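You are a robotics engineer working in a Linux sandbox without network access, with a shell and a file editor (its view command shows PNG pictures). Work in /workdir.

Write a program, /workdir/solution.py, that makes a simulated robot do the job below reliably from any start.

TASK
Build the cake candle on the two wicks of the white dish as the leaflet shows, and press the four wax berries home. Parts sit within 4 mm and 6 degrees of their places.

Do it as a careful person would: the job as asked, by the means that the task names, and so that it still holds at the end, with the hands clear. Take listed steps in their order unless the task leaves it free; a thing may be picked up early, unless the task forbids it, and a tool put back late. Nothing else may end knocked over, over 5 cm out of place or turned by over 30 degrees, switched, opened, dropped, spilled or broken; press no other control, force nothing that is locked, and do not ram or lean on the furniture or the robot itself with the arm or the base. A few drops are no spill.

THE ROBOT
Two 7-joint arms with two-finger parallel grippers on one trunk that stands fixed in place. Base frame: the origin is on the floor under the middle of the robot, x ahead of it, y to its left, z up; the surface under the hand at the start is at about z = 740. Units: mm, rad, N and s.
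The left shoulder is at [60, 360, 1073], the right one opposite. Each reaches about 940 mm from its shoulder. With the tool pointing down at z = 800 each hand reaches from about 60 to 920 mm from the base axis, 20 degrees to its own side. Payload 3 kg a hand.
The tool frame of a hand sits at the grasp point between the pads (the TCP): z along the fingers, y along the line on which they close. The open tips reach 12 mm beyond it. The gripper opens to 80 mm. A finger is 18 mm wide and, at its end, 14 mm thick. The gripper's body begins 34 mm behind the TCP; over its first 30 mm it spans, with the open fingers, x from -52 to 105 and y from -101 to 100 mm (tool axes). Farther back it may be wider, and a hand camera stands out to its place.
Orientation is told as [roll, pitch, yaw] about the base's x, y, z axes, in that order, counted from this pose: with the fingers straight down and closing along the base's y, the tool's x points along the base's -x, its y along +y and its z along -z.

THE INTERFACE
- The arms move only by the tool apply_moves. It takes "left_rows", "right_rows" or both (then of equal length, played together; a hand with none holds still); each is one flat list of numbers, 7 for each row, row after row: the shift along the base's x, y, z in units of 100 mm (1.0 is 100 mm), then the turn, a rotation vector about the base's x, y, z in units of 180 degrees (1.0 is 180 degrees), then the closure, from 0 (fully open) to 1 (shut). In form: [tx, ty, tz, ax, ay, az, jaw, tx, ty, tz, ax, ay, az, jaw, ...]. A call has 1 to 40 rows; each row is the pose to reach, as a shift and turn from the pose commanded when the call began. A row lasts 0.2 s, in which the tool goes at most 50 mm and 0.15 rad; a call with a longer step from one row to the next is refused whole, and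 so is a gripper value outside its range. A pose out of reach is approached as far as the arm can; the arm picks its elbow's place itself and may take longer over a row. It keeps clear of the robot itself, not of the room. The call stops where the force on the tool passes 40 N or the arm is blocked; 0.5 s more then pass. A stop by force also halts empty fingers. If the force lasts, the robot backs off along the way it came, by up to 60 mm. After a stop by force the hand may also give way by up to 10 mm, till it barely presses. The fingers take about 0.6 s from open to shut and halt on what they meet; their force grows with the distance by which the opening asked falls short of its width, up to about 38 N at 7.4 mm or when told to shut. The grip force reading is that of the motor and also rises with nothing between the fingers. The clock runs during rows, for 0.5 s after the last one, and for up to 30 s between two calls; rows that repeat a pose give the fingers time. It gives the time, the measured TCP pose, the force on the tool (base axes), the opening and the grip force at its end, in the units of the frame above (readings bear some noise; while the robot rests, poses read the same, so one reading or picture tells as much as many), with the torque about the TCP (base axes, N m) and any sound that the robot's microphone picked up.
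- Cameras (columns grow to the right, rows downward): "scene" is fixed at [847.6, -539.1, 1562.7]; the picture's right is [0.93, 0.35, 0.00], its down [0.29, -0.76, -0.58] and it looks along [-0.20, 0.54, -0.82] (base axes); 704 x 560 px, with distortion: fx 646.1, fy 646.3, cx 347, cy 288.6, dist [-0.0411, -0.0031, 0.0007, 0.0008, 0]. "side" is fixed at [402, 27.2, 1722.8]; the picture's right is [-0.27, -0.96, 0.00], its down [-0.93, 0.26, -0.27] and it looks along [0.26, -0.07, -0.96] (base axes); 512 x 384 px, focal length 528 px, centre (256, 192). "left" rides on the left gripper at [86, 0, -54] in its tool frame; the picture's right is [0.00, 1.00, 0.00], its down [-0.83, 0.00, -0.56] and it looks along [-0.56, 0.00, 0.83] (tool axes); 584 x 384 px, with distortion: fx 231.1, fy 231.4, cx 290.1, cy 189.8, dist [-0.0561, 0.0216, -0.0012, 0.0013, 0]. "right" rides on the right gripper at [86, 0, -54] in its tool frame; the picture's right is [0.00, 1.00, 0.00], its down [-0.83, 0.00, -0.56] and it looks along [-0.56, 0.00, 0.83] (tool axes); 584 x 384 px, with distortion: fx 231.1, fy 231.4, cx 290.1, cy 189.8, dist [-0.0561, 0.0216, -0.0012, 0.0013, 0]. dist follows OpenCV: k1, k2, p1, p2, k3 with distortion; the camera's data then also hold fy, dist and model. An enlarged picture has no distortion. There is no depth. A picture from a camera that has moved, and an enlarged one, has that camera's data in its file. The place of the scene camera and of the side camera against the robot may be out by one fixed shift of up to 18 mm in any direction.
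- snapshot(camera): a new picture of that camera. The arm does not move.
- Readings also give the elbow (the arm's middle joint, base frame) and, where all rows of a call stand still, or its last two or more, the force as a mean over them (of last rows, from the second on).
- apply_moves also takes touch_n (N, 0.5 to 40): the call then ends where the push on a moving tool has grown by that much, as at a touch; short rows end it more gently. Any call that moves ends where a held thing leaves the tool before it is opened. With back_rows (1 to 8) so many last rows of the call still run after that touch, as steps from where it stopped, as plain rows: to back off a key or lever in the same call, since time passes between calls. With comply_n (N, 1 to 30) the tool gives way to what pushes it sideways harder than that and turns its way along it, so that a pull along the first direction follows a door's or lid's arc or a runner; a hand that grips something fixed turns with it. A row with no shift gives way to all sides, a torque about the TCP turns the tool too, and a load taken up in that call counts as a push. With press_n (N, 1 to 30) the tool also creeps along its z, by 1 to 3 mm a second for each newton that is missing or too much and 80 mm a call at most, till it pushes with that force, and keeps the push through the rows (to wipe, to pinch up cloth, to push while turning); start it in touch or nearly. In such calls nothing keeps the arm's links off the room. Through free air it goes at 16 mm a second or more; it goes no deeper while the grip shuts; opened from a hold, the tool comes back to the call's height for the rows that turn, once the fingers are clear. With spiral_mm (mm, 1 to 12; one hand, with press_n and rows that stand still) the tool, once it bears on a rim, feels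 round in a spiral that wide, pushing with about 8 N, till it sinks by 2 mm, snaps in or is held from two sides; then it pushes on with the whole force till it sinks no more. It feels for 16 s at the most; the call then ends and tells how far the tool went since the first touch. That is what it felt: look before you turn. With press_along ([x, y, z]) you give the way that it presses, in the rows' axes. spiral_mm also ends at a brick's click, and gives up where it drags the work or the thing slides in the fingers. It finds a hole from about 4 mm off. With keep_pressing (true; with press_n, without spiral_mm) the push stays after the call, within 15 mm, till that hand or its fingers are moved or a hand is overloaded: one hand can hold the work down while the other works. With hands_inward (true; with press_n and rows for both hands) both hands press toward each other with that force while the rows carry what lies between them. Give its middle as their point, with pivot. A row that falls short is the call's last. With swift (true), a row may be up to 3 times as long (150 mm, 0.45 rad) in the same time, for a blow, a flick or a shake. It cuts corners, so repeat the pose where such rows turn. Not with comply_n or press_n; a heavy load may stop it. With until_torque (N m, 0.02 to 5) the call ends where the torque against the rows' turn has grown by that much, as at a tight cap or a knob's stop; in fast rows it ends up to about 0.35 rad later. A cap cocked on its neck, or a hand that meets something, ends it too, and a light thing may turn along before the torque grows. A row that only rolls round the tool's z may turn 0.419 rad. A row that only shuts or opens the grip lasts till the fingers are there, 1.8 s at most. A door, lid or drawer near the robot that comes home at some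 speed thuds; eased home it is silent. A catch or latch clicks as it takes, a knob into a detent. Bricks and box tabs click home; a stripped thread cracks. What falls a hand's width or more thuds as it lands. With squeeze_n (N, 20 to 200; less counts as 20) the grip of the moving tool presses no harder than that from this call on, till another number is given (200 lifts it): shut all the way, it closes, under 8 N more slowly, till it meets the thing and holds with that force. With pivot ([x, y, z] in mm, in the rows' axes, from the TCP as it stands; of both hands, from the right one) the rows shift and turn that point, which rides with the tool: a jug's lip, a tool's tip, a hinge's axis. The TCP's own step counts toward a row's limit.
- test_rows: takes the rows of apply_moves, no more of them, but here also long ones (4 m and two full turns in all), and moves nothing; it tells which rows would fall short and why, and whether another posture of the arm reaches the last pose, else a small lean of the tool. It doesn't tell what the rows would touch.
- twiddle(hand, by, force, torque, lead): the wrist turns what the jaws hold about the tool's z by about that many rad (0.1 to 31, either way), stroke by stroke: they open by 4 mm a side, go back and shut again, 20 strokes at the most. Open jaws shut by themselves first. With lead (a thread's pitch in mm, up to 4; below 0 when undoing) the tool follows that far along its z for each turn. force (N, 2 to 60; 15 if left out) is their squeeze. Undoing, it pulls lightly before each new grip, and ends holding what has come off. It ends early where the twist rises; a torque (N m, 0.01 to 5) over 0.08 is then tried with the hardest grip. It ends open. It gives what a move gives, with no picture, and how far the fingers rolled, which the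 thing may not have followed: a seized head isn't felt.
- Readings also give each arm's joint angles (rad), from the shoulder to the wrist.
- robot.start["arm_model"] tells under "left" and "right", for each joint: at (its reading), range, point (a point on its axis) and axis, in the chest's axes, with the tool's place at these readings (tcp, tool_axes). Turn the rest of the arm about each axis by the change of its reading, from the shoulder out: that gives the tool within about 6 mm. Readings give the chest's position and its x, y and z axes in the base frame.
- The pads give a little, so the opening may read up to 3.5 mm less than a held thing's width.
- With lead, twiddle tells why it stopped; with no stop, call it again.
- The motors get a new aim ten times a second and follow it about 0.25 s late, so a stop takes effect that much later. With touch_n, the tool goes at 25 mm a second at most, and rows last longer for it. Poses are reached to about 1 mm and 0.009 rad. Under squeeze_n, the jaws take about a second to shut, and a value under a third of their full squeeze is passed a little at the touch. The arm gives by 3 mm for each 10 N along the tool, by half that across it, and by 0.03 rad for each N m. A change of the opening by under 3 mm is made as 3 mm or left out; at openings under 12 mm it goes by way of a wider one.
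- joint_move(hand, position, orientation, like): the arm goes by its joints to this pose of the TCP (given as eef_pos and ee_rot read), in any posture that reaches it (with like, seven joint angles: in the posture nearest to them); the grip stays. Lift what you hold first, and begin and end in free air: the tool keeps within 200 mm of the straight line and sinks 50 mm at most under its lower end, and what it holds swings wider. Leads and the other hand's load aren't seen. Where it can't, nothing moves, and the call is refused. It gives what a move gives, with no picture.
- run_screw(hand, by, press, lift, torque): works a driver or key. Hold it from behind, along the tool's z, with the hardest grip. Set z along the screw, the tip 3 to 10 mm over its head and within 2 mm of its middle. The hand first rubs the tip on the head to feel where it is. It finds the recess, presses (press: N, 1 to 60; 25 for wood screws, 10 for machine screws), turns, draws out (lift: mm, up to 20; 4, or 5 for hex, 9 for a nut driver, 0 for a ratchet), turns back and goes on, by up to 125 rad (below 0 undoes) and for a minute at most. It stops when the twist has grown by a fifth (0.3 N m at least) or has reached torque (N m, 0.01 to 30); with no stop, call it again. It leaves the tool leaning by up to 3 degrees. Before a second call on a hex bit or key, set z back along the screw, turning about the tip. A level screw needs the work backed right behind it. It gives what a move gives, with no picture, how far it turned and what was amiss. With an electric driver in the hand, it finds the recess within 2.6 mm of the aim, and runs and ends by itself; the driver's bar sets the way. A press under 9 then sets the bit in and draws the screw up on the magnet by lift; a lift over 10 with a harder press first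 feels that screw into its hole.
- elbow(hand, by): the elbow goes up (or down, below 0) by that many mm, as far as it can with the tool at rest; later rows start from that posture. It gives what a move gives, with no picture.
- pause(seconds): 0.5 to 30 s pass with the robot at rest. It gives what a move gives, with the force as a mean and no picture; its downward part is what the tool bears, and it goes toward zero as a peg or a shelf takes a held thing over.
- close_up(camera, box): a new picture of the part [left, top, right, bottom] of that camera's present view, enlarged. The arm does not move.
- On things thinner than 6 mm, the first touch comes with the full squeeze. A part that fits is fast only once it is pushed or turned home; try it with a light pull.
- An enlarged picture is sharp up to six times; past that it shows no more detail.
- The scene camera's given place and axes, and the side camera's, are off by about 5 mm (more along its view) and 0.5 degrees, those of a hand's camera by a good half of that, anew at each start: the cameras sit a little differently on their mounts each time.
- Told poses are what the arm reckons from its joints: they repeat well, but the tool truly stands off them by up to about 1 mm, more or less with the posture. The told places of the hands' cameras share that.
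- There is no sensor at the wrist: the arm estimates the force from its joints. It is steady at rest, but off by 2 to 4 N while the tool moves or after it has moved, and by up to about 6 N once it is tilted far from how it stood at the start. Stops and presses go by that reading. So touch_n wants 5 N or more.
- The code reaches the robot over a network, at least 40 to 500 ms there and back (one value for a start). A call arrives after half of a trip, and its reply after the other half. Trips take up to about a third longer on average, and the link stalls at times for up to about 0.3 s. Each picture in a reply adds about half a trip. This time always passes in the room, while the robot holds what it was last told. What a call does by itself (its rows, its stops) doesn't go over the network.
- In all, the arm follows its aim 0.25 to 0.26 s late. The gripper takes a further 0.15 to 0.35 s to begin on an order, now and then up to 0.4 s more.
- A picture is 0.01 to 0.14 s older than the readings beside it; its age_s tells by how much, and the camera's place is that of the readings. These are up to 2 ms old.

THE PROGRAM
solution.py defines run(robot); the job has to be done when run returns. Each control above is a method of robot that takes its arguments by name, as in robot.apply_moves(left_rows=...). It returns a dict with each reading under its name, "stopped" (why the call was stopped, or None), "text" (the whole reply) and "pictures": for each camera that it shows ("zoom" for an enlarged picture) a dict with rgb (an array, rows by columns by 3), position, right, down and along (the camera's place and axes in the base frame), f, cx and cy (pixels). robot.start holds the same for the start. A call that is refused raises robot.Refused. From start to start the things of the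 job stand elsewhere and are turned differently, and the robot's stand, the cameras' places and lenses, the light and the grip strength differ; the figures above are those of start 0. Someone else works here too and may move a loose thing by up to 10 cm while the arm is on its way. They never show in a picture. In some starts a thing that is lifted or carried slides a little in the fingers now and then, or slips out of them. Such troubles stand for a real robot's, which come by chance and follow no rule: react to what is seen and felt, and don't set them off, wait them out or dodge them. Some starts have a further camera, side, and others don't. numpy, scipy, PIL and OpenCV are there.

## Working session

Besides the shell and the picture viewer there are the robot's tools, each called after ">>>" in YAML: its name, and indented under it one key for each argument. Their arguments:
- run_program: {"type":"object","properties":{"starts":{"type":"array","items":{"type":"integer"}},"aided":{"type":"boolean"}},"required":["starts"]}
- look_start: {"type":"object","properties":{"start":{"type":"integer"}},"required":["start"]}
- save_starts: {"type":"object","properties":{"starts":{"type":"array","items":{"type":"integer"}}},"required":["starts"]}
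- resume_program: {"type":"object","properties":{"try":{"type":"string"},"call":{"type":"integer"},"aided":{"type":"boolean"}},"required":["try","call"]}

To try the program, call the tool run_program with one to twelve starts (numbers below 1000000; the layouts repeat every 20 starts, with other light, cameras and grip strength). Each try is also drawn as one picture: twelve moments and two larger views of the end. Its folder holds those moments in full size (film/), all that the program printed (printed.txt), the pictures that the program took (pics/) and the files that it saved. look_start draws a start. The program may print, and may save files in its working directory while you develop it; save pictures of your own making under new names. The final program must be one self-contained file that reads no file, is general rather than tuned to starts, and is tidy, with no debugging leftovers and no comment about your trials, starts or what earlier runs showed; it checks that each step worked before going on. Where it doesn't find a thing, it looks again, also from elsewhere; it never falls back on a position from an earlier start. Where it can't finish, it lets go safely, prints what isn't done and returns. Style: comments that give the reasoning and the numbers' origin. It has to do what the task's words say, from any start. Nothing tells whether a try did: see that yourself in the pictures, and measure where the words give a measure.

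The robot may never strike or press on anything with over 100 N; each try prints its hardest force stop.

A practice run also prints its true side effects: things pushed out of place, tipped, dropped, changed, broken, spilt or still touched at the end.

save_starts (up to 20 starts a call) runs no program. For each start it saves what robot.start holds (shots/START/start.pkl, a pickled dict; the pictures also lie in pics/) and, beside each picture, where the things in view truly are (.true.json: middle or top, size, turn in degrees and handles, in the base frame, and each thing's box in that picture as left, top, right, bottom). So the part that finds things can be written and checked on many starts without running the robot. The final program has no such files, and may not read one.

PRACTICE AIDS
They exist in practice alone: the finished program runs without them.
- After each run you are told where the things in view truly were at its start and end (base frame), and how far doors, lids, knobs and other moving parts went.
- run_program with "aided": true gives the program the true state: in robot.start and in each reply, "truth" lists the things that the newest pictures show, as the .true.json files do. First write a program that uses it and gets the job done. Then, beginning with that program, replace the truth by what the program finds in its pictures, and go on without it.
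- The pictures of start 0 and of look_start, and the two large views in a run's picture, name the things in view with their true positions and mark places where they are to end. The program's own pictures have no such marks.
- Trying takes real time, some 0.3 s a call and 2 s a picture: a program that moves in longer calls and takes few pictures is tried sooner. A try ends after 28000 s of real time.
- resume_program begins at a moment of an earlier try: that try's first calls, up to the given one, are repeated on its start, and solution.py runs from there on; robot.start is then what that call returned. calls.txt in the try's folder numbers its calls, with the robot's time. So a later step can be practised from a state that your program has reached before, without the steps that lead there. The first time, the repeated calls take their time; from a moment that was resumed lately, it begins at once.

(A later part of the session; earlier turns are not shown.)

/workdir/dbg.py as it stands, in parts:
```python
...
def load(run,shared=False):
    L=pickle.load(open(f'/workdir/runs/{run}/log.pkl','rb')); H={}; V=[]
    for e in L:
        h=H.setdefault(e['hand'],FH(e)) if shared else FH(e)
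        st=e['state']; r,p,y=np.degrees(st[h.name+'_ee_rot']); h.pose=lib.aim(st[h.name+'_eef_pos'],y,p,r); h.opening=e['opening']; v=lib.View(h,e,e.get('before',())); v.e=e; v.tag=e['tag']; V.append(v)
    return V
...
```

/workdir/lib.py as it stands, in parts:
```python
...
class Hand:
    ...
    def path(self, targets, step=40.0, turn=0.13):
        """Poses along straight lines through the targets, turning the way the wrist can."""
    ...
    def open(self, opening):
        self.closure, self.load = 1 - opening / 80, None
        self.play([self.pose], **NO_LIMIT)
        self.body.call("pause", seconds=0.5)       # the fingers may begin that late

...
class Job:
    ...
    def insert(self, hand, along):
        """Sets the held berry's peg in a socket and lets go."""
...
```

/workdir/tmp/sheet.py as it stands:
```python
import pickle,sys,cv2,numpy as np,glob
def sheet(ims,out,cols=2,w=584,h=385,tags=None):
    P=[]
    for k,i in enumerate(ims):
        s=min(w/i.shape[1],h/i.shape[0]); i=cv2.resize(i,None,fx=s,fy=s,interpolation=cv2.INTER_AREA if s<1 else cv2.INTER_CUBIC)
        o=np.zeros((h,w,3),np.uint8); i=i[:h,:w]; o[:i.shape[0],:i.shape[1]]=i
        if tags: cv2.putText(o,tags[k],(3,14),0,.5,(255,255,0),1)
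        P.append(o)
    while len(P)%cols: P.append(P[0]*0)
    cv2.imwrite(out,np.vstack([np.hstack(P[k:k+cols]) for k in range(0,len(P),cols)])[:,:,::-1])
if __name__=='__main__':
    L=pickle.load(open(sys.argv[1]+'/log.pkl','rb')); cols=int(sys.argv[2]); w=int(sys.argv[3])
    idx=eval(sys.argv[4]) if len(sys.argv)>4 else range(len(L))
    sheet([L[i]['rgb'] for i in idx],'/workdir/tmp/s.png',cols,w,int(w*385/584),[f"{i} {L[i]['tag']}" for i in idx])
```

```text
truly, parts that move: brown carton right top flap turns from 90 (shut) to 0 (open) degrees: -0 at the start, -0 to -0 on the way, -0 at the end; brown carton right wall turns from 90 (shut) to 0 (open) degrees: 2 at the start, 2 to 2 on the way, 2 at the end; brown carton back wall turns from 90 (shut) to 0 (open) degrees: 178 at the start, 178 to 178 on the way, 178 at the end; brown carton back bottom flap turns from 90 (shut) to 0 (open) degrees: 0 at the start, 0 to 0 on the way, 0 at the end; brown carton back top flap turns from 90 (shut) to 0 (open) degrees: 0 at the start, 0 to 0 on the way, 0 at the end; brown carton right bottom flap turns from 90 (shut) to 0 (open) degrees: -0 at the start, -0 to -0 on the way, -0 at the end
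Starting afresh: the left hand fell short by 0 mm and 0.00 rad (stopped in row 3 (left hand): the held thing left the tool; the commanded pose is now the measured one).
The cake candle is built and its berries are home.

start 139: the program ran to its end; ended at 834 s after 673 calls; force stops 0; side effects: none; picture: runs/059_start139/film.png
truly, at the start (base frame, mm): wicked cake dish middle [646.0, 8.0, 787.0], turned -100.0 degrees; brown wax sponge middle [674.0, 182.0, 747.0], turned -40.0 degrees; wax cream layer middle [499.0, -162.0, 745.0], turned 1.0 degrees; pink wax sponge middle [558.0, -236.0, 747.0], turned -175.0 degrees; wax cream layer middle [497.0, -6.0, 745.0], turned -134.0 degrees; yellow wax sponge middle [530.0, 171.0, 747.0], turned 19.0 degrees; green wax icing middle [692.0, -193.0, 746.0], turned -113.0 degrees; wax strawberry middle [793.0, 108.0, 750.0], turned 90.0 degrees; wax blackberry middle [458.0, 87.0, 749.0], turned 72.0 degrees; wax blackberry middle [473.0, -99.0, 749.0], turned -99.0 degrees; wax strawberry middle [411.0, 149.0, 750.0], turned 158.0 degrees; unwicked tin middle [620.0, -408.0, 753.0], turned -90.0 degrees; red tape gun middle [603.0, 326.0, 769.0], turned 0.0 degrees; unwicked tin middle [712.0, -408.0, 753.0], turned -90.0 degrees; unwicked tin middle [620.0, -500.0, 753.0], turned -90.0 degrees; unwicked tin middle [712.0, -500.0, 753.0], turned -90.0 degrees
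truly, at the end (base frame, mm): wicked cake dish middle [646.0, 8.0, 787.0], turned -100.0 degrees; brown wax sponge middle [647.0, 7.0, 756.0], turned -99.0 degrees; wax cream layer middle [647.0, 8.0, 792.0], turned -99.0 degrees; pink wax sponge middle [647.0, 8.0, 780.0], turned -99.0 degrees; wax cream layer middle [646.0, 8.0, 768.0], turned -99.0 degrees; yellow wax sponge middle [647.0, 7.0, 804.0], turned 81.0 degrees; green wax icing middle [646.0, 8.0, 816.0], turned -99.0 degrees; wax strawberry middle [639.0, -39.0, 829.0], turned 36.0 degrees; wax blackberry middle [648.0, 21.0, 827.0], turned 78.0 degrees; wax blackberry middle [644.0, -5.0, 827.0], turned -97.0 degrees; wax strawberry middle [654.0, 55.0, 829.0], turned -129.0 degrees; brown carton back bottom flap middle [486.0, 535.0, 750.0], turned to 0.0 degrees (shut 90.0, open 0.0); red tape gun middle [603.0, 326.0, 769.0], turned 0.0 degrees; unwicked tin middle [620.0, -408.0, 753.0], turned -90.0 degrees; brown carton back wall middle [570.0, 535.0, 750.0], turned to 178.0 degrees (shut 90.0, open 0.0); unwicked tin middle [620.0, -500.0, 753.0], turned -90.0 degrees
truly, parts that move: brown carton right bottom flap turns from 90 (shut) to 0 (open) degrees: -0 at the start, -0 to -0 on the way, -0 at the end; brown carton back bottom flap turns from 90 (shut) to 0 (open) degrees: 0 at the start, 0 to 0 on the way, 0 at the end; brown carton right wall turns from 90 (shut) to 0 (open) degrees: 2 at the start, 2 to 2 on the way, 2 at the end; brown carton back wall turns from 90 (shut) to 0 (open) degrees: 178 at the start, 178 to 178 on the way, 178 at the end; brown carton back top flap turns from 90 (shut) to 0 (open) degrees: 0 at the start, 0 to 0 on the way, 0 at the end; brown carton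 right top flap turns from 90 (shut) to 0 (open) degrees: -0 at the start, -0 to -0 on the way, -0 at the end
The cake candle is built and its berries are home.

start 140: the program ran to its end; ended at 1100 s after 708 calls; force stops 0; side effects: none; picture: runs/059_start140/film.png
truly, at the start (base frame, mm): wicked cake dish middle [635.0, -15.0, 787.0], turned -90.0 degrees; brown wax sponge middle [675.0, 143.0, 747.0], turned -164.0 degrees; wax cream layer middle [677.0, -152.0, 745.0], turned -174.0 degrees; pink wax sponge middle [466.0, -215.0, 747.0], turned -151.0 degrees; wax cream layer middle [454.0, -44.0, 745.0], turned -114.0 degrees; yellow wax sponge middle [527.0, 162.0, 747.0], turned 119.0 degrees; green wax icing middle [681.0, -266.0, 746.0], turned 72.0 degrees; wax strawberry middle [831.0, 9.0, 750.0], turned 8.0 degrees; wax blackberry middle [775.0, 61.0, 749.0], turned -116.0 degrees; wax blackberry middle [770.0, -211.0, 749.0], turned 177.0 degrees; wax strawberry middle [838.0, -196.0, 750.0], turned -179.0 degrees; unwicked tin middle [620.0, -408.0, 753.0], turned -90.0 degrees; unwicked tin middle [712.0, -408.0, 753.0], turned -90.0 degrees; unwicked tin middle [620.0, -500.0, 753.0], turned -90.0 degrees; red tape gun middle [603.0, 326.0, 769.0], turned 0.0 degrees; unwicked tin middle [712.0, -500.0, 753.0], turned -90.0 degrees
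truly, at the end (base frame, mm): wicked cake dish middle [635.0, -15.0, 787.0], turned -90.0 degrees; brown wax sponge middle [635.0, -15.0, 756.0], turned 90.0 degrees; wax cream layer middle [636.0, -15.0, 768.0], turned -90.0 degrees; pink wax sponge middle [635.0, -16.0, 780.0], turned 90.0 degrees; wax cream layer middle [635.0, -14.0, 792.0], turned -90.0 degrees; yellow wax sponge middle [635.0, -16.0, 804.0], turned 90.0 degrees; green wax icing middle [636.0, -15.0, 816.0], turned 89.0 degrees; wax strawberry middle [635.0, -63.0, 829.0], turned 14.0 degrees; wax blackberry middle [635.0, -28.0, 827.0], turned -73.0 degrees; wax blackberry middle [636.0, -2.0, 827.0], turned -74.0 degrees; wax strawberry middle [636.0, 33.0, 829.0], turned -121.0 degrees; brown carton right bottom flap middle [490.0, 505.0, 744.0], turned to -0.0 degrees (shut 90.0, open 0.0); brown carton back bottom flap middle [486.0, 535.0, 750.0], turned to 0.0 degrees (shut 90.0, open 0.0); brown carton right wall middle [570.0, 505.0, 744.0], turned to 2.0 degrees (shut 90.0, open 0.0); red tape gun middle [603.0, 326.0, 769.0], turned 0.0 degrees; unwicked tin middle [620.0, -408.0, 753.0], turned -90.0 degrees
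truly, parts that move: brown carton right bottom flap turns from 90 (shut) to 0 (open) degrees: -0 at the start, -0 to -0 on the way, -0 at the end; brown carton back bottom flap turns from 90 (shut) to 0 (open) degrees: 0 at the start, 0 to 0 on the way, 0 at the end; brown carton right wall turns from 90 (shut) to 0 (open) degrees: 2 at the start, 2 to 2 on the way, 2 at the end; brown carton back wall turns from 90 (shut) to 0 (open) degrees: 178 at the start, 178 to 178 on the way, 178 at the end; brown carton right top flap turns from 90 (shut) to 0 (open) degrees: -0 at the start, -0 to -0 on the way, -0 at the end
The cake candle is built and its berries are home.

start 141: the program ran to its end; ended at 1393 s after 805 calls; force stops 0; side effects: none; picture: runs/059_start141/film.png
truly, at the start (base frame, mm): wicked cake dish middle [691.0, -62.0, 787.0], turned -86.0 degrees; brown wax sponge middle [783.0, 109.0, 747.0], turned -153.0 degrees; wax cream layer middle [558.0, -184.0, 745.0], turned 162.0 degrees; pink wax sponge middle [504.0, -310.0, 747.0], turned -127.0 degrees; wax cream layer middle [533.0, -52.0, 745.0], turned 136.0 degrees; yellow wax sponge middle [543.0, 92.0, 747.0], turned 36.0 degrees; green wax icing middle [817.0, -283.0, 746.0], turned -61.0 degrees; wax strawberry middle [677.0, -184.0, 750.0], turned 92.0 degrees; wax blackberry middle [860.0, -15.0, 749.0], turned 172.0 degrees; wax blackberry middle [617.0, -117.0, 749.0], turned 67.0 degrees; wax strawberry middle [695.0, -276.0, 750.0], turned -172.0 degrees; red tape gun middle [653.0, 276.0, 769.0], turned 0.0 degrees; unwicked tin middle [670.0, -458.0, 753.0], turned -90.0 degrees; berry block middle [790.0, -65.0, 748.0], turned -90.0 degrees
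truly, at the end (base frame, mm): wicked cake dish middle [691.0, -61.0, 787.0], turned -87.0 degrees; brown wax sponge middle [691.0, -60.0, 756.0], turned 93.0 degrees; wax cream layer middle [691.0, -60.0, 792.0], turned -87.0 degrees; pink wax sponge middle [692.0, -60.0, 780.0], turned -87.0 degrees; wax cream layer middle [691.0, -60.0, 768.0], turned 94.0 degrees; yellow wax sponge middle [691.0, -60.0, 804.0], turned 94.0 degrees; green wax icing middle [691.0, -62.0, 816.0], turned -87.0 degrees; wax strawberry middle [694.0, -110.0, 829.0], turned -132.0 degrees; wax blackberry middle [692.0, -75.0, 827.0], turned -102.0 degrees; wax blackberry middle [690.0, -49.0, 827.0], turned -73.0 degrees; wax strawberry middle [688.0, -14.0, 829.0], turned -117.0 degrees; brown carton back bottom flap middle [536.0, 485.0, 750.0], turned to 0.0 degrees (shut 90.0, open 0.0); brown carton right bottom flap middle [540.0, 455.0, 744.0], turned to -0.0 degrees (shut 90.0, open 0.0); brown carton back wall middle [620.0, 485.0, 750.0], turned to 178.0 degrees (shut 90.0, open 0.0); brown carton right wall middle [620.0, 455.0, 744.0], turned to 2.0 degrees (shut 90.0, open 0.0); unwicked tin middle [670.0, -458.0, 753.0], turned -90.0 degrees
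truly, parts that move: brown carton back bottom flap turns from 90 (shut) to 0 (open) degrees: 0 at the start, 0 to 0 on the way, 0 at the end; brown carton right bottom flap turns from 90 (shut) to 0 (open) degrees: -0 at the start, -0 to -0 on the way, -0 at the end; brown carton back wall turns from 90 (shut) to 0 (open) degrees: 178 at the start, 178 to 178 on the way, 178 at the end; brown carton right wall turns from 90 (shut) to 0 (open) degrees: 2 at the start, 2 to 2 on the way, 2 at the end; brown carton front bottom flap turns from 90 (shut) to 0 (open) degrees: 0 at the start, 0 to 0 on the way, 0 at the end; brown carton right top flap turns from 90 (shut) to 0 (open) degrees: -0 at the start, -0 to -0 on the way, -0 at the end
Starting afresh: the left hand fell short by 0 mm and 0.00 rad (stopped in row 3 (left hand): the held thing left the tool; the commanded pose is now the measured one).
Starting afresh: the left hand has no free way.
The cake candle is built and its berries are home.

start 142: the program ran to its end; ended at 509 s after 308 calls; force stops 0; side effects: none; picture: runs/059_start142/film.png
truly, at the start (base frame, mm): wicked cake dish middle [651.0, 141.0, 787.0], turned -89.0 degrees; brown wax sponge middle [640.0, 327.0, 747.0], turned -171.0 degrees; wax cream layer middle [514.0, 35.0, 745.0], turned -163.0 degrees; pink wax sponge middle [435.0, -98.0, 747.0], turned 56.0 degrees; wax cream layer middle [524.0, 176.0, 745.0], turned -102.0 degrees; yellow wax sponge middle [479.0, 329.0, 747.0], turned -61.0 degrees; green wax icing middle [656.0, -113.0, 746.0], turned 6.0 degrees; wax strawberry middle [438.0, 202.0, 750.0], turned 108.0 degrees; wax blackberry middle [796.0, 77.0, 749.0], turned -13.0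 degrees; wax blackberry middle [814.0, 277.0, 749.0], turned -3.0 degrees; wax strawberry middle [647.0, 1.0, 750.0], turned -34.0 degrees; unwicked tin middle [620.0, -258.0, 753.0], turned -90.0 degrees; unwicked tin middle [712.0, -258.0, 753.0], turned -90.0 degrees; unwicked tin middle [620.0, -350.0, 753.0], turned -90.0 degrees; unwicked tin middle [712.0, -350.0, 753.0], turned -90.0 degrees; red tape gun middle [603.0, 476.0, 769.0], turned 0.0 degrees
truly, at the end (base frame, mm): wicked cake dish middle [651.0, 141.0, 787.0], turned -89.0 degrees; brown wax sponge middle [640.0, 327.0, 747.0], turned -171.0 degrees; wax cream layer middle [514.0, 35.0, 745.0], turned -163.0 degrees; pink wax sponge middle [435.0, -98.0, 747.0], turned 56.0 degrees; wax cream layer middle [524.0, 176.0, 745.0], turned -102.0 degrees; yellow wax sponge middle [479.0, 329.0, 747.0], turned -61.0 degrees; green wax icing middle [656.0, -113.0, 746.0], turned 6.0 degrees; wax strawberry middle [438.0, 202.0, 750.0], turned 108.0 degrees; wax blackberry middle [796.0, 77.0, 749.0], turned -13.0 degrees; wax blackberry middle [814.0, 277.0, 749.0], turned -3.0 degrees; wax strawberry middle [647.0, 1.0, 750.0], turned -34.0 degrees; red tape gun middle [603.0, 476.0, 769.0], turned 0.0 degrees; unwicked tin middle [620.0, -350.0, 753.0], turned -90.0 degrees; unwicked tin middle [620.0, -258.0, 753.0], turned -90.0 degrees; unwicked tin middle [712.0, -350.0, 753.0], turned -90.0 degrees; brown carton right bottom flap middle [490.0, 655.0, 744.0], turned to -0.0 degrees (shut 90.0, open 0.0)
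truly, parts that move: brown carton right bottom flap turns from 90 (shut) to 0 (open) degrees: -0 at the start, -0 to -0 on the way, -0 at the end; brown carton back bottom flap turns from 90 (shut) to 0 (open) degrees: 0 at the start, 0 to 0 on the way, 0 at the end; brown carton back wall turns from 90 (shut) to 0 (open) degrees: 178 at the start, 178 to 178 on the way, 178 at the end; brown carton right wall turns from 90 (shut) to 0 (open) degrees: 2 at the start, 2 to 2 on the way, 2 at the end; brown carton right top flap turns from 90 (shut) to 0 (open) degrees: -0 at the start, -0 to -0 on the way, -0 at the end
Starting afresh: the dish does not show.
Starting afresh: the dish does not show.
Starting afresh: the dish does not show.
Starting afresh: the dish does not show.
Starting afresh: the dish does not show.
Starting afresh: the dish does not show.
Starting afresh: the dish does not show.
Starting afresh: the dish does not show.
Not done: the brown layer, the cream layer, the pink layer, the cream layer, the yellow layer, the green layer, a blackberry, a blackberry, a strawberry, a strawberry.

start 143: the program ran to its end; ended at 1119 s after 704 calls; force stops 0; side effects: none; picture: runs/059_start143/film.png
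truly, at the start (base frame, mm): wicked cake dish middle [604.0, 75.0, 787.0], turned -92.0 degrees; brown wax sponge middle [690.0, 267.0, 747.0], turned -77.0 degrees; wax cream layer middle [465.0, -36.0, 745.0], turned -3.0 degrees; pink wax sponge middle [445.0, -122.0, 747.0], turned -1.0 degrees; wax cream layer middle [476.0, 171.0, 745.0], turned 132.0 degrees; yellow wax sponge middle [430.0, 303.0, 747.0], turned 1.0 degrees; green wax icing middle [652.0, -76.0, 746.0], turned 172.0 degrees; wax strawberry middle [472.0, 233.0, 750.0], turned 77.0 degrees; wax blackberry middle [506.0, 28.0, 749.0], turned 179.0 degrees; wax blackberry middle [403.0, 39.0, 749.0], turned 131.0 degrees; wax strawberry middle [773.0, 75.0, 750.0], turned -12.0 degrees; red tape gun middle [553.0, 426.0, 769.0], turned 0.0 degrees; berry block middle [690.0, 85.0, 748.0], turned -90.0 degrees; unwicked tin middle [662.0, -308.0, 753.0], turned -90.0 degrees; unwicked tin middle [570.0, -308.0, 753.0], turned -90.0 degrees; wick bar middle [767.0, -288.0, 745.0], turned 0.0 degrees
truly, at the end (base frame, mm): wicked cake dish middle [604.0, 76.0, 787.0], turned -92.0 degrees; brown wax sponge middle [604.0, 76.0, 756.0], turned -92.0 degrees; wax cream layer middle [604.0, 76.0, 792.0], turned -92.0 degrees; pink wax sponge middle [605.0, 75.0, 780.0], turned -92.0 degrees; wax cream layer middle [604.0, 75.0, 768.0], turned 88.0 degrees; yellow wax sponge middle [604.0, 75.0, 804.0], turned -92.0 degrees; green wax icing middle [604.0, 77.0, 816.0], turned 88.0 degrees; wax strawberry middle [606.0, 125.0, 829.0], turned 58.0 degrees; wax blackberry middle [604.0, 64.0, 827.0], turned -92.0 degrees; wax blackberry middle [605.0, 90.0, 827.0], turned 88.0 degrees; wax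 strawberry middle [602.0, 29.0, 829.0], turned 73.0 degrees; red tape gun middle [553.0, 426.0, 769.0], turned 0.0 degrees; unwicked tin middle [570.0, -400.0, 753.0], turned -90.0 degrees; unwicked tin middle [570.0, -308.0, 753.0], turned -90.0 degrees; unwicked tin middle [662.0, -400.0, 753.0], turned -90.0 degrees; brown carton right wall middle [520.0, 605.0, 744.0], turned to 2.0 degrees (shut 90.0, open 0.0)
truly, parts that move: brown carton right wall turns from 90 (shut) to 0 (open) degrees: 2 at the start, 2 to 2 on the way, 2 at the end; brown carton right bottom flap turns from 90 (shut) to 0 (open) degrees: -0 at the start, -0 to -0 on the way, -0 at the end; brown carton back wall turns from 90 (shut) to 0 (open) degrees: 178 at the start, 178 to 178 on the way, 178 at the end; brown carton back bottom flap turns from 90 (shut) to 0 (open) degrees: 0 at the start, 0 to 0 on the way, 0 at the end
The cake candle is built and its berries are home.
```

```bash
cd /workdir; head -8 runs/059_start137/notes.txt; head -8 runs/059_start142/notes.txt; python - <<'EOF'
import sys,pickle; sys.path.insert(0,'tmp')
from sheet import sheet
ims=[];tags=[]
for r in ('059_start137','059_start142'):
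    L=pickle.load(open(f'runs/{r}/log.pkl','rb'))[:12]
    pickle.dump(L,open(f'runs/{r}/log.pkl','wb'))
    print([ (e['hand'],e['rgb'].shape) for e in L][:3])
    for i in (0,3,5,8): ims.append(L[i]['rgb']); tags.append(f'{r} {i}')
sheet(ims,'tmp/s.png',4,400,264,tags)
EOF
```

```text
11 c26 leaflet 720.0 0.00 300.0
11 c26 slab dish 0.31 [597.0 81.0]
11 c26 TROUBLE the dish does not show
29 c66 leaflet 720.0 0.00 300.0
29 c66 slab dish 0.17 [597.0 84.0]
29 c66 TROUBLE the dish does not show
47 c106 leaflet 720.0 0.00 300.0
47 c106 slab dish 0.17 [600.0 84.0]
11 c26 leaflet 720.0 0.00 300.0
11 c26 slab dish 0.38 [651.0 138.0]
11 c26 TROUBLE the dish does not show
29 c66 leaflet 720.0 0.00 300.0
29 c66 slab dish 0.25 [651.0 138.0]
29 c66 TROUBLE the dish does not show
47 c106 leaflet 720.0 0.00 300.0
47 c106 slab dish 0.26 [651.0 138.0]
[('left', (384, 584, 3)), ('right', (384, 584, 3)), ('left', (384, 584, 3))]
[('left', (384, 584, 3)), ('right', (384, 584, 3)), ('left', (384, 584, 3))]
```

View /workdir/tmp/s.png

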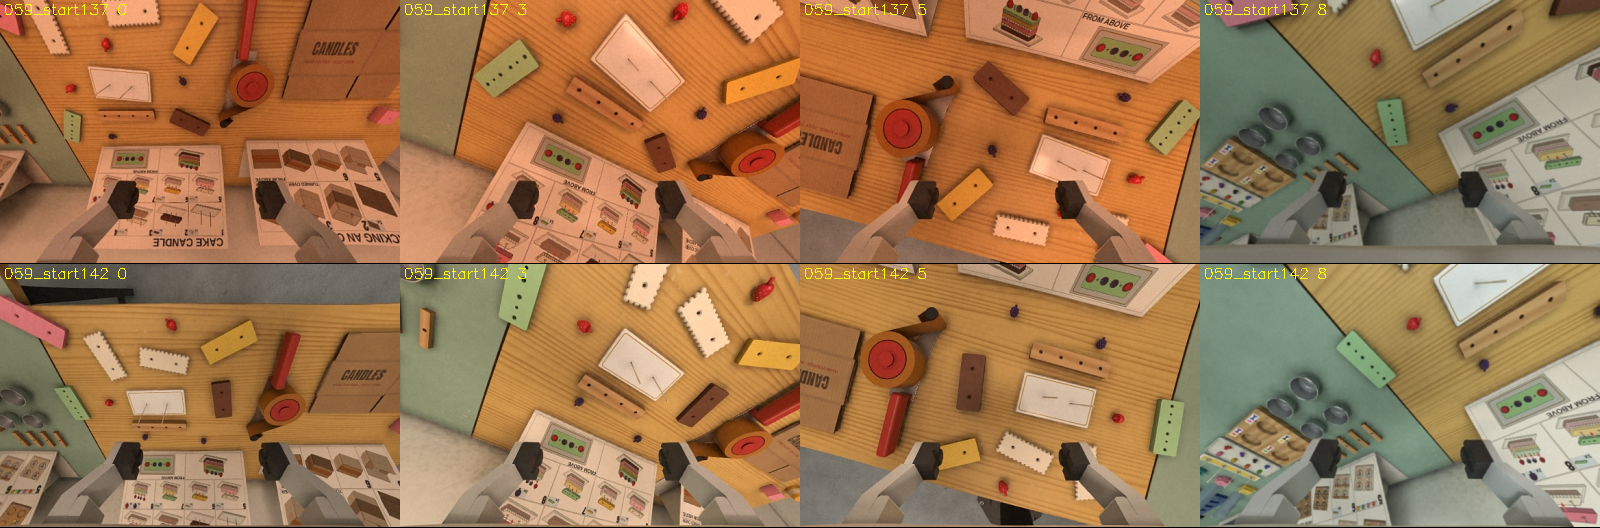

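>>> save_starts:
  starts: [200,201,202,203,204,205,206,207,208,209,210,211,212,213,214,215,216,217,218,219]

```text
shots/200: start.pkl, pics/000_scene.true.json, pics/000_right.true.json, pics/000_left.true.json, pics/000_side.true.json
shots/201: start.pkl, pics/000_scene.true.json, pics/000_right.true.json, pics/000_left.true.json, pics/000_side.true.json
shots/202: start.pkl, pics/000_scene.true.json, pics/000_right.true.json, pics/000_left.true.json, pics/000_side.true.json
shots/203: start.pkl, pics/000_scene.true.json, pics/000_right.true.json, pics/000_left.true.json, pics/000_side.true.json
shots/204: start.pkl, pics/000_scene.true.json, pics/000_right.true.json, pics/000_left.true.json, pics/000_side.true.json
shots/205: start.pkl, pics/000_scene.true.json, pics/000_right.true.json, pics/000_left.true.json, pics/000_side.true.json
shots/206: start.pkl, pics/000_scene.true.json, pics/000_right.true.json, pics/000_left.true.json, pics/000_side.true.json
shots/207: start.pkl, pics/000_scene.true.json, pics/000_right.true.json, pics/000_left.true.json, pics/000_side.true.json
shots/208: start.pkl, pics/000_scene.true.json, pics/000_right.true.json, pics/000_left.true.json, pics/000_side.true.json
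shots/209: start.pkl, pics/000_scene.true.json, pics/000_right.true.json, pics/000_left.true.json, pics/000_side.true.json
shots/210: start.pkl, pics/000_scene.true.json, pics/000_right.true.json, pics/000_left.true.json, pics/000_side.true.json
shots/211: start.pkl, pics/000_scene.true.json, pics/000_right.true.json, pics/000_left.true.json, pics/000_side.true.json
shots/212: start.pkl, pics/000_scene.true.json, pics/000_right.true.json, pics/000_left.true.json, pics/000_side.true.json
shots/213: start.pkl, pics/000_scene.true.json, pics/000_right.true.json, pics/000_left.true.json, pics/000_side.true.json
shots/214: start.pkl, pics/000_scene.true.json, pics/000_right.true.json, pics/000_left.true.json, pics/000_side.true.json
shots/215: start.pkl, pics/000_scene.true.json, pics/000_right.true.json, pics/000_left.true.json, pics/000_side.true.json
shots/216: start.pkl, pics/000_scene.true.json, pics/000_right.true.json, pics/000_left.true.json, pics/000_side.true.json
shots/217: start.pkl, pics/000_scene.true.json, pics/000_right.true.json, pics/000_left.true.json, pics/000_side.true.json
shots/218: start.pkl, pics/000_scene.true.json, pics/000_right.true.json, pics/000_left.true.json, pics/000_side.true.json
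shots/219: start.pkl, pics/000_scene.true.json, pics/000_right.true.json, pics/000_left.true.json, pics/000_side.true.json
```

```bash
cd /workdir; ls shots | wc -l; ls shots/200 shots/200/pics; du -sh shots/200
```

```text
60
shots/200:
pics
start.pkl

shots/200/pics:
000_left.json
000_left.png
000_left.true.json
000_right.json
000_right.png
000_right.true.json
000_scene.json
000_scene.png
000_scene.true.json
000_side.json
000_side.png
000_side.true.json
4.7M	shots/200
```

>>> save_starts:
  starts: [220,221,222,223,224,225,226,227,228,229,230,231,232,233,234,235,236,237,238,239]

```text
shots/220: start.pkl, pics/000_scene.true.json, pics/000_right.true.json, pics/000_left.true.json, pics/000_side.true.json
shots/221: start.pkl, pics/000_scene.true.json, pics/000_right.true.json, pics/000_left.true.json, pics/000_side.true.json
shots/222: start.pkl, pics/000_scene.true.json, pics/000_right.true.json, pics/000_left.true.json, pics/000_side.true.json
shots/223: start.pkl, pics/000_scene.true.json, pics/000_right.true.json, pics/000_left.true.json, pics/000_side.true.json
shots/224: start.pkl, pics/000_scene.true.json, pics/000_right.true.json, pics/000_left.true.json, pics/000_side.true.json
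shots/225: start.pkl, pics/000_scene.true.json, pics/000_right.true.json, pics/000_left.true.json, pics/000_side.true.json
shots/226: start.pkl, pics/000_scene.true.json, pics/000_right.true.json, pics/000_left.true.json, pics/000_side.true.json
shots/227: start.pkl, pics/000_scene.true.json, pics/000_right.true.json, pics/000_left.true.json, pics/000_side.true.json
shots/228: start.pkl, pics/000_scene.true.json, pics/000_right.true.json, pics/000_left.true.json, pics/000_side.true.json
shots/229: start.pkl, pics/000_scene.true.json, pics/000_right.true.json, pics/000_left.true.json, pics/000_side.true.json
shots/230: start.pkl, pics/000_scene.true.json, pics/000_right.true.json, pics/000_left.true.json, pics/000_side.true.json
shots/231: start.pkl, pics/000_scene.true.json, pics/000_right.true.json, pics/000_left.true.json, pics/000_side.true.json
shots/232: start.pkl, pics/000_scene.true.json, pics/000_right.true.json, pics/000_left.true.json, pics/000_side.true.json
shots/233: start.pkl, pics/000_scene.true.json, pics/000_right.true.json, pics/000_left.true.json, pics/000_side.true.json
shots/234: start.pkl, pics/000_scene.true.json, pics/000_right.true.json, pics/000_left.true.json, pics/000_side.true.json
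shots/235: start.pkl, pics/000_scene.true.json, pics/000_right.true.json, pics/000_left.true.json, pics/000_side.true.json
shots/236: start.pkl, pics/000_scene.true.json, pics/000_right.true.json, pics/000_left.true.json, pics/000_side.true.json
shots/237: start.pkl, pics/000_scene.true.json, pics/000_right.true.json, pics/000_left.true.json, pics/000_side.true.json
shots/238: start.pkl, pics/000_scene.true.json, pics/000_right.true.json, pics/000_left.true.json, pics/000_side.true.json
shots/239: start.pkl, pics/000_scene.true.json, pics/000_right.true.json, pics/000_left.true.json, pics/000_side.true.json
```

>>> save_starts:
  starts: [240,241,242,243,244,245,246,247,248,249,250,251,252,253,254,255,256,257,258,259]

```text
shots/240: start.pkl, pics/000_scene.true.json, pics/000_right.true.json, pics/000_left.true.json, pics/000_side.true.json
shots/241: start.pkl, pics/000_scene.true.json, pics/000_right.true.json, pics/000_left.true.json, pics/000_side.true.json
shots/242: start.pkl, pics/000_scene.true.json, pics/000_right.true.json, pics/000_left.true.json, pics/000_side.true.json
shots/243: start.pkl, pics/000_scene.true.json, pics/000_right.true.json, pics/000_left.true.json, pics/000_side.true.json
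shots/244: start.pkl, pics/000_scene.true.json, pics/000_right.true.json, pics/000_left.true.json, pics/000_side.true.json
shots/245: start.pkl, pics/000_scene.true.json, pics/000_right.true.json, pics/000_left.true.json, pics/000_side.true.json
shots/246: start.pkl, pics/000_scene.true.json, pics/000_right.true.json, pics/000_left.true.json, pics/000_side.true.json
shots/247: start.pkl, pics/000_scene.true.json, pics/000_right.true.json, pics/000_left.true.json, pics/000_side.true.json
shots/248: start.pkl, pics/000_scene.true.json, pics/000_right.true.json, pics/000_left.true.json, pics/000_side.true.json
shots/249: start.pkl, pics/000_scene.true.json, pics/000_right.true.json, pics/000_left.true.json, pics/000_side.true.json
shots/250: start.pkl, pics/000_scene.true.json, pics/000_right.true.json, pics/000_left.true.json, pics/000_side.true.json
shots/251: start.pkl, pics/000_scene.true.json, pics/000_right.true.json, pics/000_left.true.json, pics/000_side.true.json
shots/252: start.pkl, pics/000_scene.true.json, pics/000_right.true.json, pics/000_left.true.json, pics/000_side.true.json
shots/253: start.pkl, pics/000_scene.true.json, pics/000_right.true.json, pics/000_left.true.json, pics/000_side.true.json
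shots/254: start.pkl, pics/000_scene.true.json, pics/000_right.true.json, pics/000_left.true.json, pics/000_side.true.json
shots/255: start.pkl, pics/000_scene.true.json, pics/000_right.true.json, pics/000_left.true.json, pics/000_side.true.json
shots/256: start.pkl, pics/000_scene.true.json, pics/000_right.true.json, pics/000_left.true.json, pics/000_side.true.json
shots/257: start.pkl, pics/000_scene.true.json, pics/000_right.true.json, pics/000_left.true.json, pics/000_side.true.json
shots/258: start.pkl, pics/000_scene.true.json, pics/000_right.true.json, pics/000_left.true.json, pics/000_side.true.json
shots/259: start.pkl, pics/000_scene.true.json, pics/000_right.true.json, pics/000_left.true.json, pics/000_side.true.json
```

>>> save_starts:
  starts: [260,261,262,263,264,265,266,267,268,269,270,271,272,273,274,275,276,277,278,279]

```text
shots/260: start.pkl, pics/000_scene.true.json, pics/000_right.true.json, pics/000_left.true.json, pics/000_side.true.json
shots/261: start.pkl, pics/000_scene.true.json, pics/000_right.true.json, pics/000_left.true.json, pics/000_side.true.json
shots/262: start.pkl, pics/000_scene.true.json, pics/000_right.true.json, pics/000_left.true.json, pics/000_side.true.json
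shots/263: start.pkl, pics/000_scene.true.json, pics/000_right.true.json, pics/000_left.true.json, pics/000_side.true.json
shots/264: start.pkl, pics/000_scene.true.json, pics/000_right.true.json, pics/000_left.true.json, pics/000_side.true.json
shots/265: start.pkl, pics/000_scene.true.json, pics/000_right.true.json, pics/000_left.true.json, pics/000_side.true.json
shots/266: start.pkl, pics/000_scene.true.json, pics/000_right.true.json, pics/000_left.true.json, pics/000_side.true.json
shots/267: start.pkl, pics/000_scene.true.json, pics/000_right.true.json, pics/000_left.true.json, pics/000_side.true.json
shots/268: start.pkl, pics/000_scene.true.json, pics/000_right.true.json, pics/000_left.true.json, pics/000_side.true.json
shots/269: start.pkl, pics/000_scene.true.json, pics/000_right.true.json, pics/000_left.true.json, pics/000_side.true.json
shots/270: start.pkl, pics/000_scene.true.json, pics/000_right.true.json, pics/000_left.true.json, pics/000_side.true.json
shots/271: start.pkl, pics/000_scene.true.json, pics/000_right.true.json, pics/000_left.true.json, pics/000_side.true.json
shots/272: start.pkl, pics/000_scene.true.json, pics/000_right.true.json, pics/000_left.true.json, pics/000_side.true.json
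shots/273: start.pkl, pics/000_scene.true.json, pics/000_right.true.json, pics/000_left.true.json, pics/000_side.true.json
shots/274: start.pkl, pics/000_scene.true.json, pics/000_right.true.json, pics/000_left.true.json, pics/000_side.true.json
shots/275: start.pkl, pics/000_scene.true.json, pics/000_right.true.json, pics/000_left.true.json, pics/000_side.true.json
shots/276: start.pkl, pics/000_scene.true.json, pics/000_right.true.json, pics/000_left.true.json, pics/000_side.true.json
shots/277: start.pkl, pics/000_scene.true.json, pics/000_right.true.json, pics/000_left.true.json, pics/000_side.true.json
shots/278: start.pkl, pics/000_scene.true.json, pics/000_right.true.json, pics/000_left.true.json, pics/000_side.true.json
shots/279: start.pkl, pics/000_scene.true.json, pics/000_right.true.json, pics/000_left.true.json, pics/000_side.true.json
```

>>> save_starts:
  starts: [280,281,282,283,284,285,286,287,288,289,290,291,292,293,294,295,296,297,298,299]

```text
shots/280: start.pkl, pics/000_scene.true.json, pics/000_right.true.json, pics/000_left.true.json, pics/000_side.true.json
shots/281: start.pkl, pics/000_scene.true.json, pics/000_right.true.json, pics/000_left.true.json, pics/000_side.true.json
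shots/282: start.pkl, pics/000_scene.true.json, pics/000_right.true.json, pics/000_left.true.json, pics/000_side.true.json
shots/283: start.pkl, pics/000_scene.true.json, pics/000_right.true.json, pics/000_left.true.json, pics/000_side.true.json
shots/284: start.pkl, pics/000_scene.true.json, pics/000_right.true.json, pics/000_left.true.json, pics/000_side.true.json
shots/285: start.pkl, pics/000_scene.true.json, pics/000_right.true.json, pics/000_left.true.json, pics/000_side.true.json
shots/286: start.pkl, pics/000_scene.true.json, pics/000_right.true.json, pics/000_left.true.json, pics/000_side.true.json
shots/287: start.pkl, pics/000_scene.true.json, pics/000_right.true.json, pics/000_left.true.json, pics/000_side.true.json
shots/288: start.pkl, pics/000_scene.true.json, pics/000_right.true.json, pics/000_left.true.json, pics/000_side.true.json
shots/289: start.pkl, pics/000_scene.true.json, pics/000_right.true.json, pics/000_left.true.json, pics/000_side.true.json
shots/290: start.pkl, pics/000_scene.true.json, pics/000_right.true.json, pics/000_left.true.json, pics/000_side.true.json
shots/291: start.pkl, pics/000_scene.true.json, pics/000_right.true.json, pics/000_left.true.json, pics/000_side.true.json
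shots/292: start.pkl, pics/000_scene.true.json, pics/000_right.true.json, pics/000_left.true.json, pics/000_side.true.json
shots/293: start.pkl, pics/000_scene.true.json, pics/000_right.true.json, pics/000_left.true.json, pics/000_side.true.json
shots/294: start.pkl, pics/000_scene.true.json, pics/000_right.true.json, pics/000_left.true.json, pics/000_side.true.json
shots/295: start.pkl, pics/000_scene.true.json, pics/000_right.true.json, pics/000_left.true.json, pics/000_side.true.json
shots/296: start.pkl, pics/000_scene.true.json, pics/000_right.true.json, pics/000_left.true.json, pics/000_side.true.json
shots/297: start.pkl, pics/000_scene.true.json, pics/000_right.true.json, pics/000_left.true.json, pics/000_side.true.json
shots/298: start.pkl, pics/000_scene.true.json, pics/000_right.true.json, pics/000_left.true.json, pics/000_side.true.json
shots/299: start.pkl, pics/000_scene.true.json, pics/000_right.true.json, pics/000_left.true.json, pics/000_side.true.json
```

>>> save_starts:
  starts: [300,301,302,303,304,305,306,307,308,309,310,311,312,313,314,315,316,317,318,319]

```text
shots/300: start.pkl, pics/000_scene.true.json, pics/000_right.true.json, pics/000_left.true.json, pics/000_side.true.json
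shots/301: start.pkl, pics/000_scene.true.json, pics/000_right.true.json, pics/000_left.true.json, pics/000_side.true.json
shots/302: start.pkl, pics/000_scene.true.json, pics/000_right.true.json, pics/000_left.true.json, pics/000_side.true.json
shots/303: start.pkl, pics/000_scene.true.json, pics/000_right.true.json, pics/000_left.true.json, pics/000_side.true.json
shots/304: start.pkl, pics/000_scene.true.json, pics/000_right.true.json, pics/000_left.true.json, pics/000_side.true.json
shots/305: start.pkl, pics/000_scene.true.json, pics/000_right.true.json, pics/000_left.true.json, pics/000_side.true.json
shots/306: start.pkl, pics/000_scene.true.json, pics/000_right.true.json, pics/000_left.true.json, pics/000_side.true.json
shots/307: start.pkl, pics/000_scene.true.json, pics/000_right.true.json, pics/000_left.true.json, pics/000_side.true.json
shots/308: start.pkl, pics/000_scene.true.json, pics/000_right.true.json, pics/000_left.true.json, pics/000_side.true.json
shots/309: start.pkl, pics/000_scene.true.json, pics/000_right.true.json, pics/000_left.true.json, pics/000_side.true.json
shots/310: start.pkl, pics/000_scene.true.json, pics/000_right.true.json, pics/000_left.true.json, pics/000_side.true.json
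shots/311: start.pkl, pics/000_scene.true.json, pics/000_right.true.json, pics/000_left.true.json, pics/000_side.true.json
shots/312: start.pkl, pics/000_scene.true.json, pics/000_right.true.json, pics/000_left.true.json, pics/000_side.true.json
shots/313: start.pkl, pics/000_scene.true.json, pics/000_right.true.json, pics/000_left.true.json, pics/000_side.true.json
shots/314: start.pkl, pics/000_scene.true.json, pics/000_right.true.json, pics/000_left.true.json, pics/000_side.true.json
shots/315: start.pkl, pics/000_scene.true.json, pics/000_right.true.json, pics/000_left.true.json, pics/000_side.true.json
shots/316: start.pkl, pics/000_scene.true.json, pics/000_right.true.json, pics/000_left.true.json, pics/000_side.true.json
shots/317: start.pkl, pics/000_scene.true.json, pics/000_right.true.json, pics/000_left.true.json, pics/000_side.true.json
shots/318: start.pkl, pics/000_scene.true.json, pics/000_right.true.json, pics/000_left.true.json, pics/000_side.true.json
shots/319: start.pkl, pics/000_scene.true.json, pics/000_right.true.json, pics/000_left.true.json, pics/000_side.true.json
```

>>> save_starts:
  starts: [320,321,322,323,324,325,326,327,328,329,330,331,332,333,334,335,336,337,137,142]

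```text
shots/320: start.pkl, pics/000_scene.true.json, pics/000_right.true.json, pics/000_left.true.json, pics/000_side.true.json
shots/321: start.pkl, pics/000_scene.true.json, pics/000_right.true.json, pics/000_left.true.json, pics/000_side.true.json
shots/322: start.pkl, pics/000_scene.true.json, pics/000_right.true.json, pics/000_left.true.json, pics/000_side.true.json
shots/323: start.pkl, pics/000_scene.true.json, pics/000_right.true.json, pics/000_left.true.json, pics/000_side.true.json
shots/324: start.pkl, pics/000_scene.true.json, pics/000_right.true.json, pics/000_left.true.json, pics/000_side.true.json
shots/325: start.pkl, pics/000_scene.true.json, pics/000_right.true.json, pics/000_left.true.json, pics/000_side.true.json
shots/326: start.pkl, pics/000_scene.true.json, pics/000_right.true.json, pics/000_left.true.json, pics/000_side.true.json
shots/327: start.pkl, pics/000_scene.true.json, pics/000_right.true.json, pics/000_left.true.json, pics/000_side.true.json
shots/328: start.pkl, pics/000_scene.true.json, pics/000_right.true.json, pics/000_left.true.json, pics/000_side.true.json
shots/329: start.pkl, pics/000_scene.true.json, pics/000_right.true.json, pics/000_left.true.json, pics/000_side.true.json
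shots/330: start.pkl, pics/000_scene.true.json, pics/000_right.true.json, pics/000_left.true.json, pics/000_side.true.json
shots/331: start.pkl, pics/000_scene.true.json, pics/000_right.true.json, pics/000_left.true.json, pics/000_side.true.json
shots/332: start.pkl, pics/000_scene.true.json, pics/000_right.true.json, pics/000_left.true.json, pics/000_side.true.json
shots/333: start.pkl, pics/000_scene.true.json, pics/000_right.true.json, pics/000_left.true.json, pics/000_side.true.json
shots/334: start.pkl, pics/000_scene.true.json, pics/000_right.true.json, pics/000_left.true.json, pics/000_side.true.json
shots/335: start.pkl, pics/000_scene.true.json, pics/000_right.true.json, pics/000_left.true.json, pics/000_side.true.json
shots/336: start.pkl, pics/000_scene.true.json, pics/000_right.true.json, pics/000_left.true.json, pics/000_side.true.json
shots/337: start.pkl, pics/000_scene.true.json, pics/000_right.true.json, pics/000_left.true.json, pics/000_side.true.json
shots/137: start.pkl, pics/000_scene.true.json, pics/000_right.true.json, pics/000_left.true.json, pics/000_side.true.json
shots/142: start.pkl, pics/000_scene.true.json, pics/000_right.true.json, pics/000_left.true.json, pics/000_side.true.json
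```

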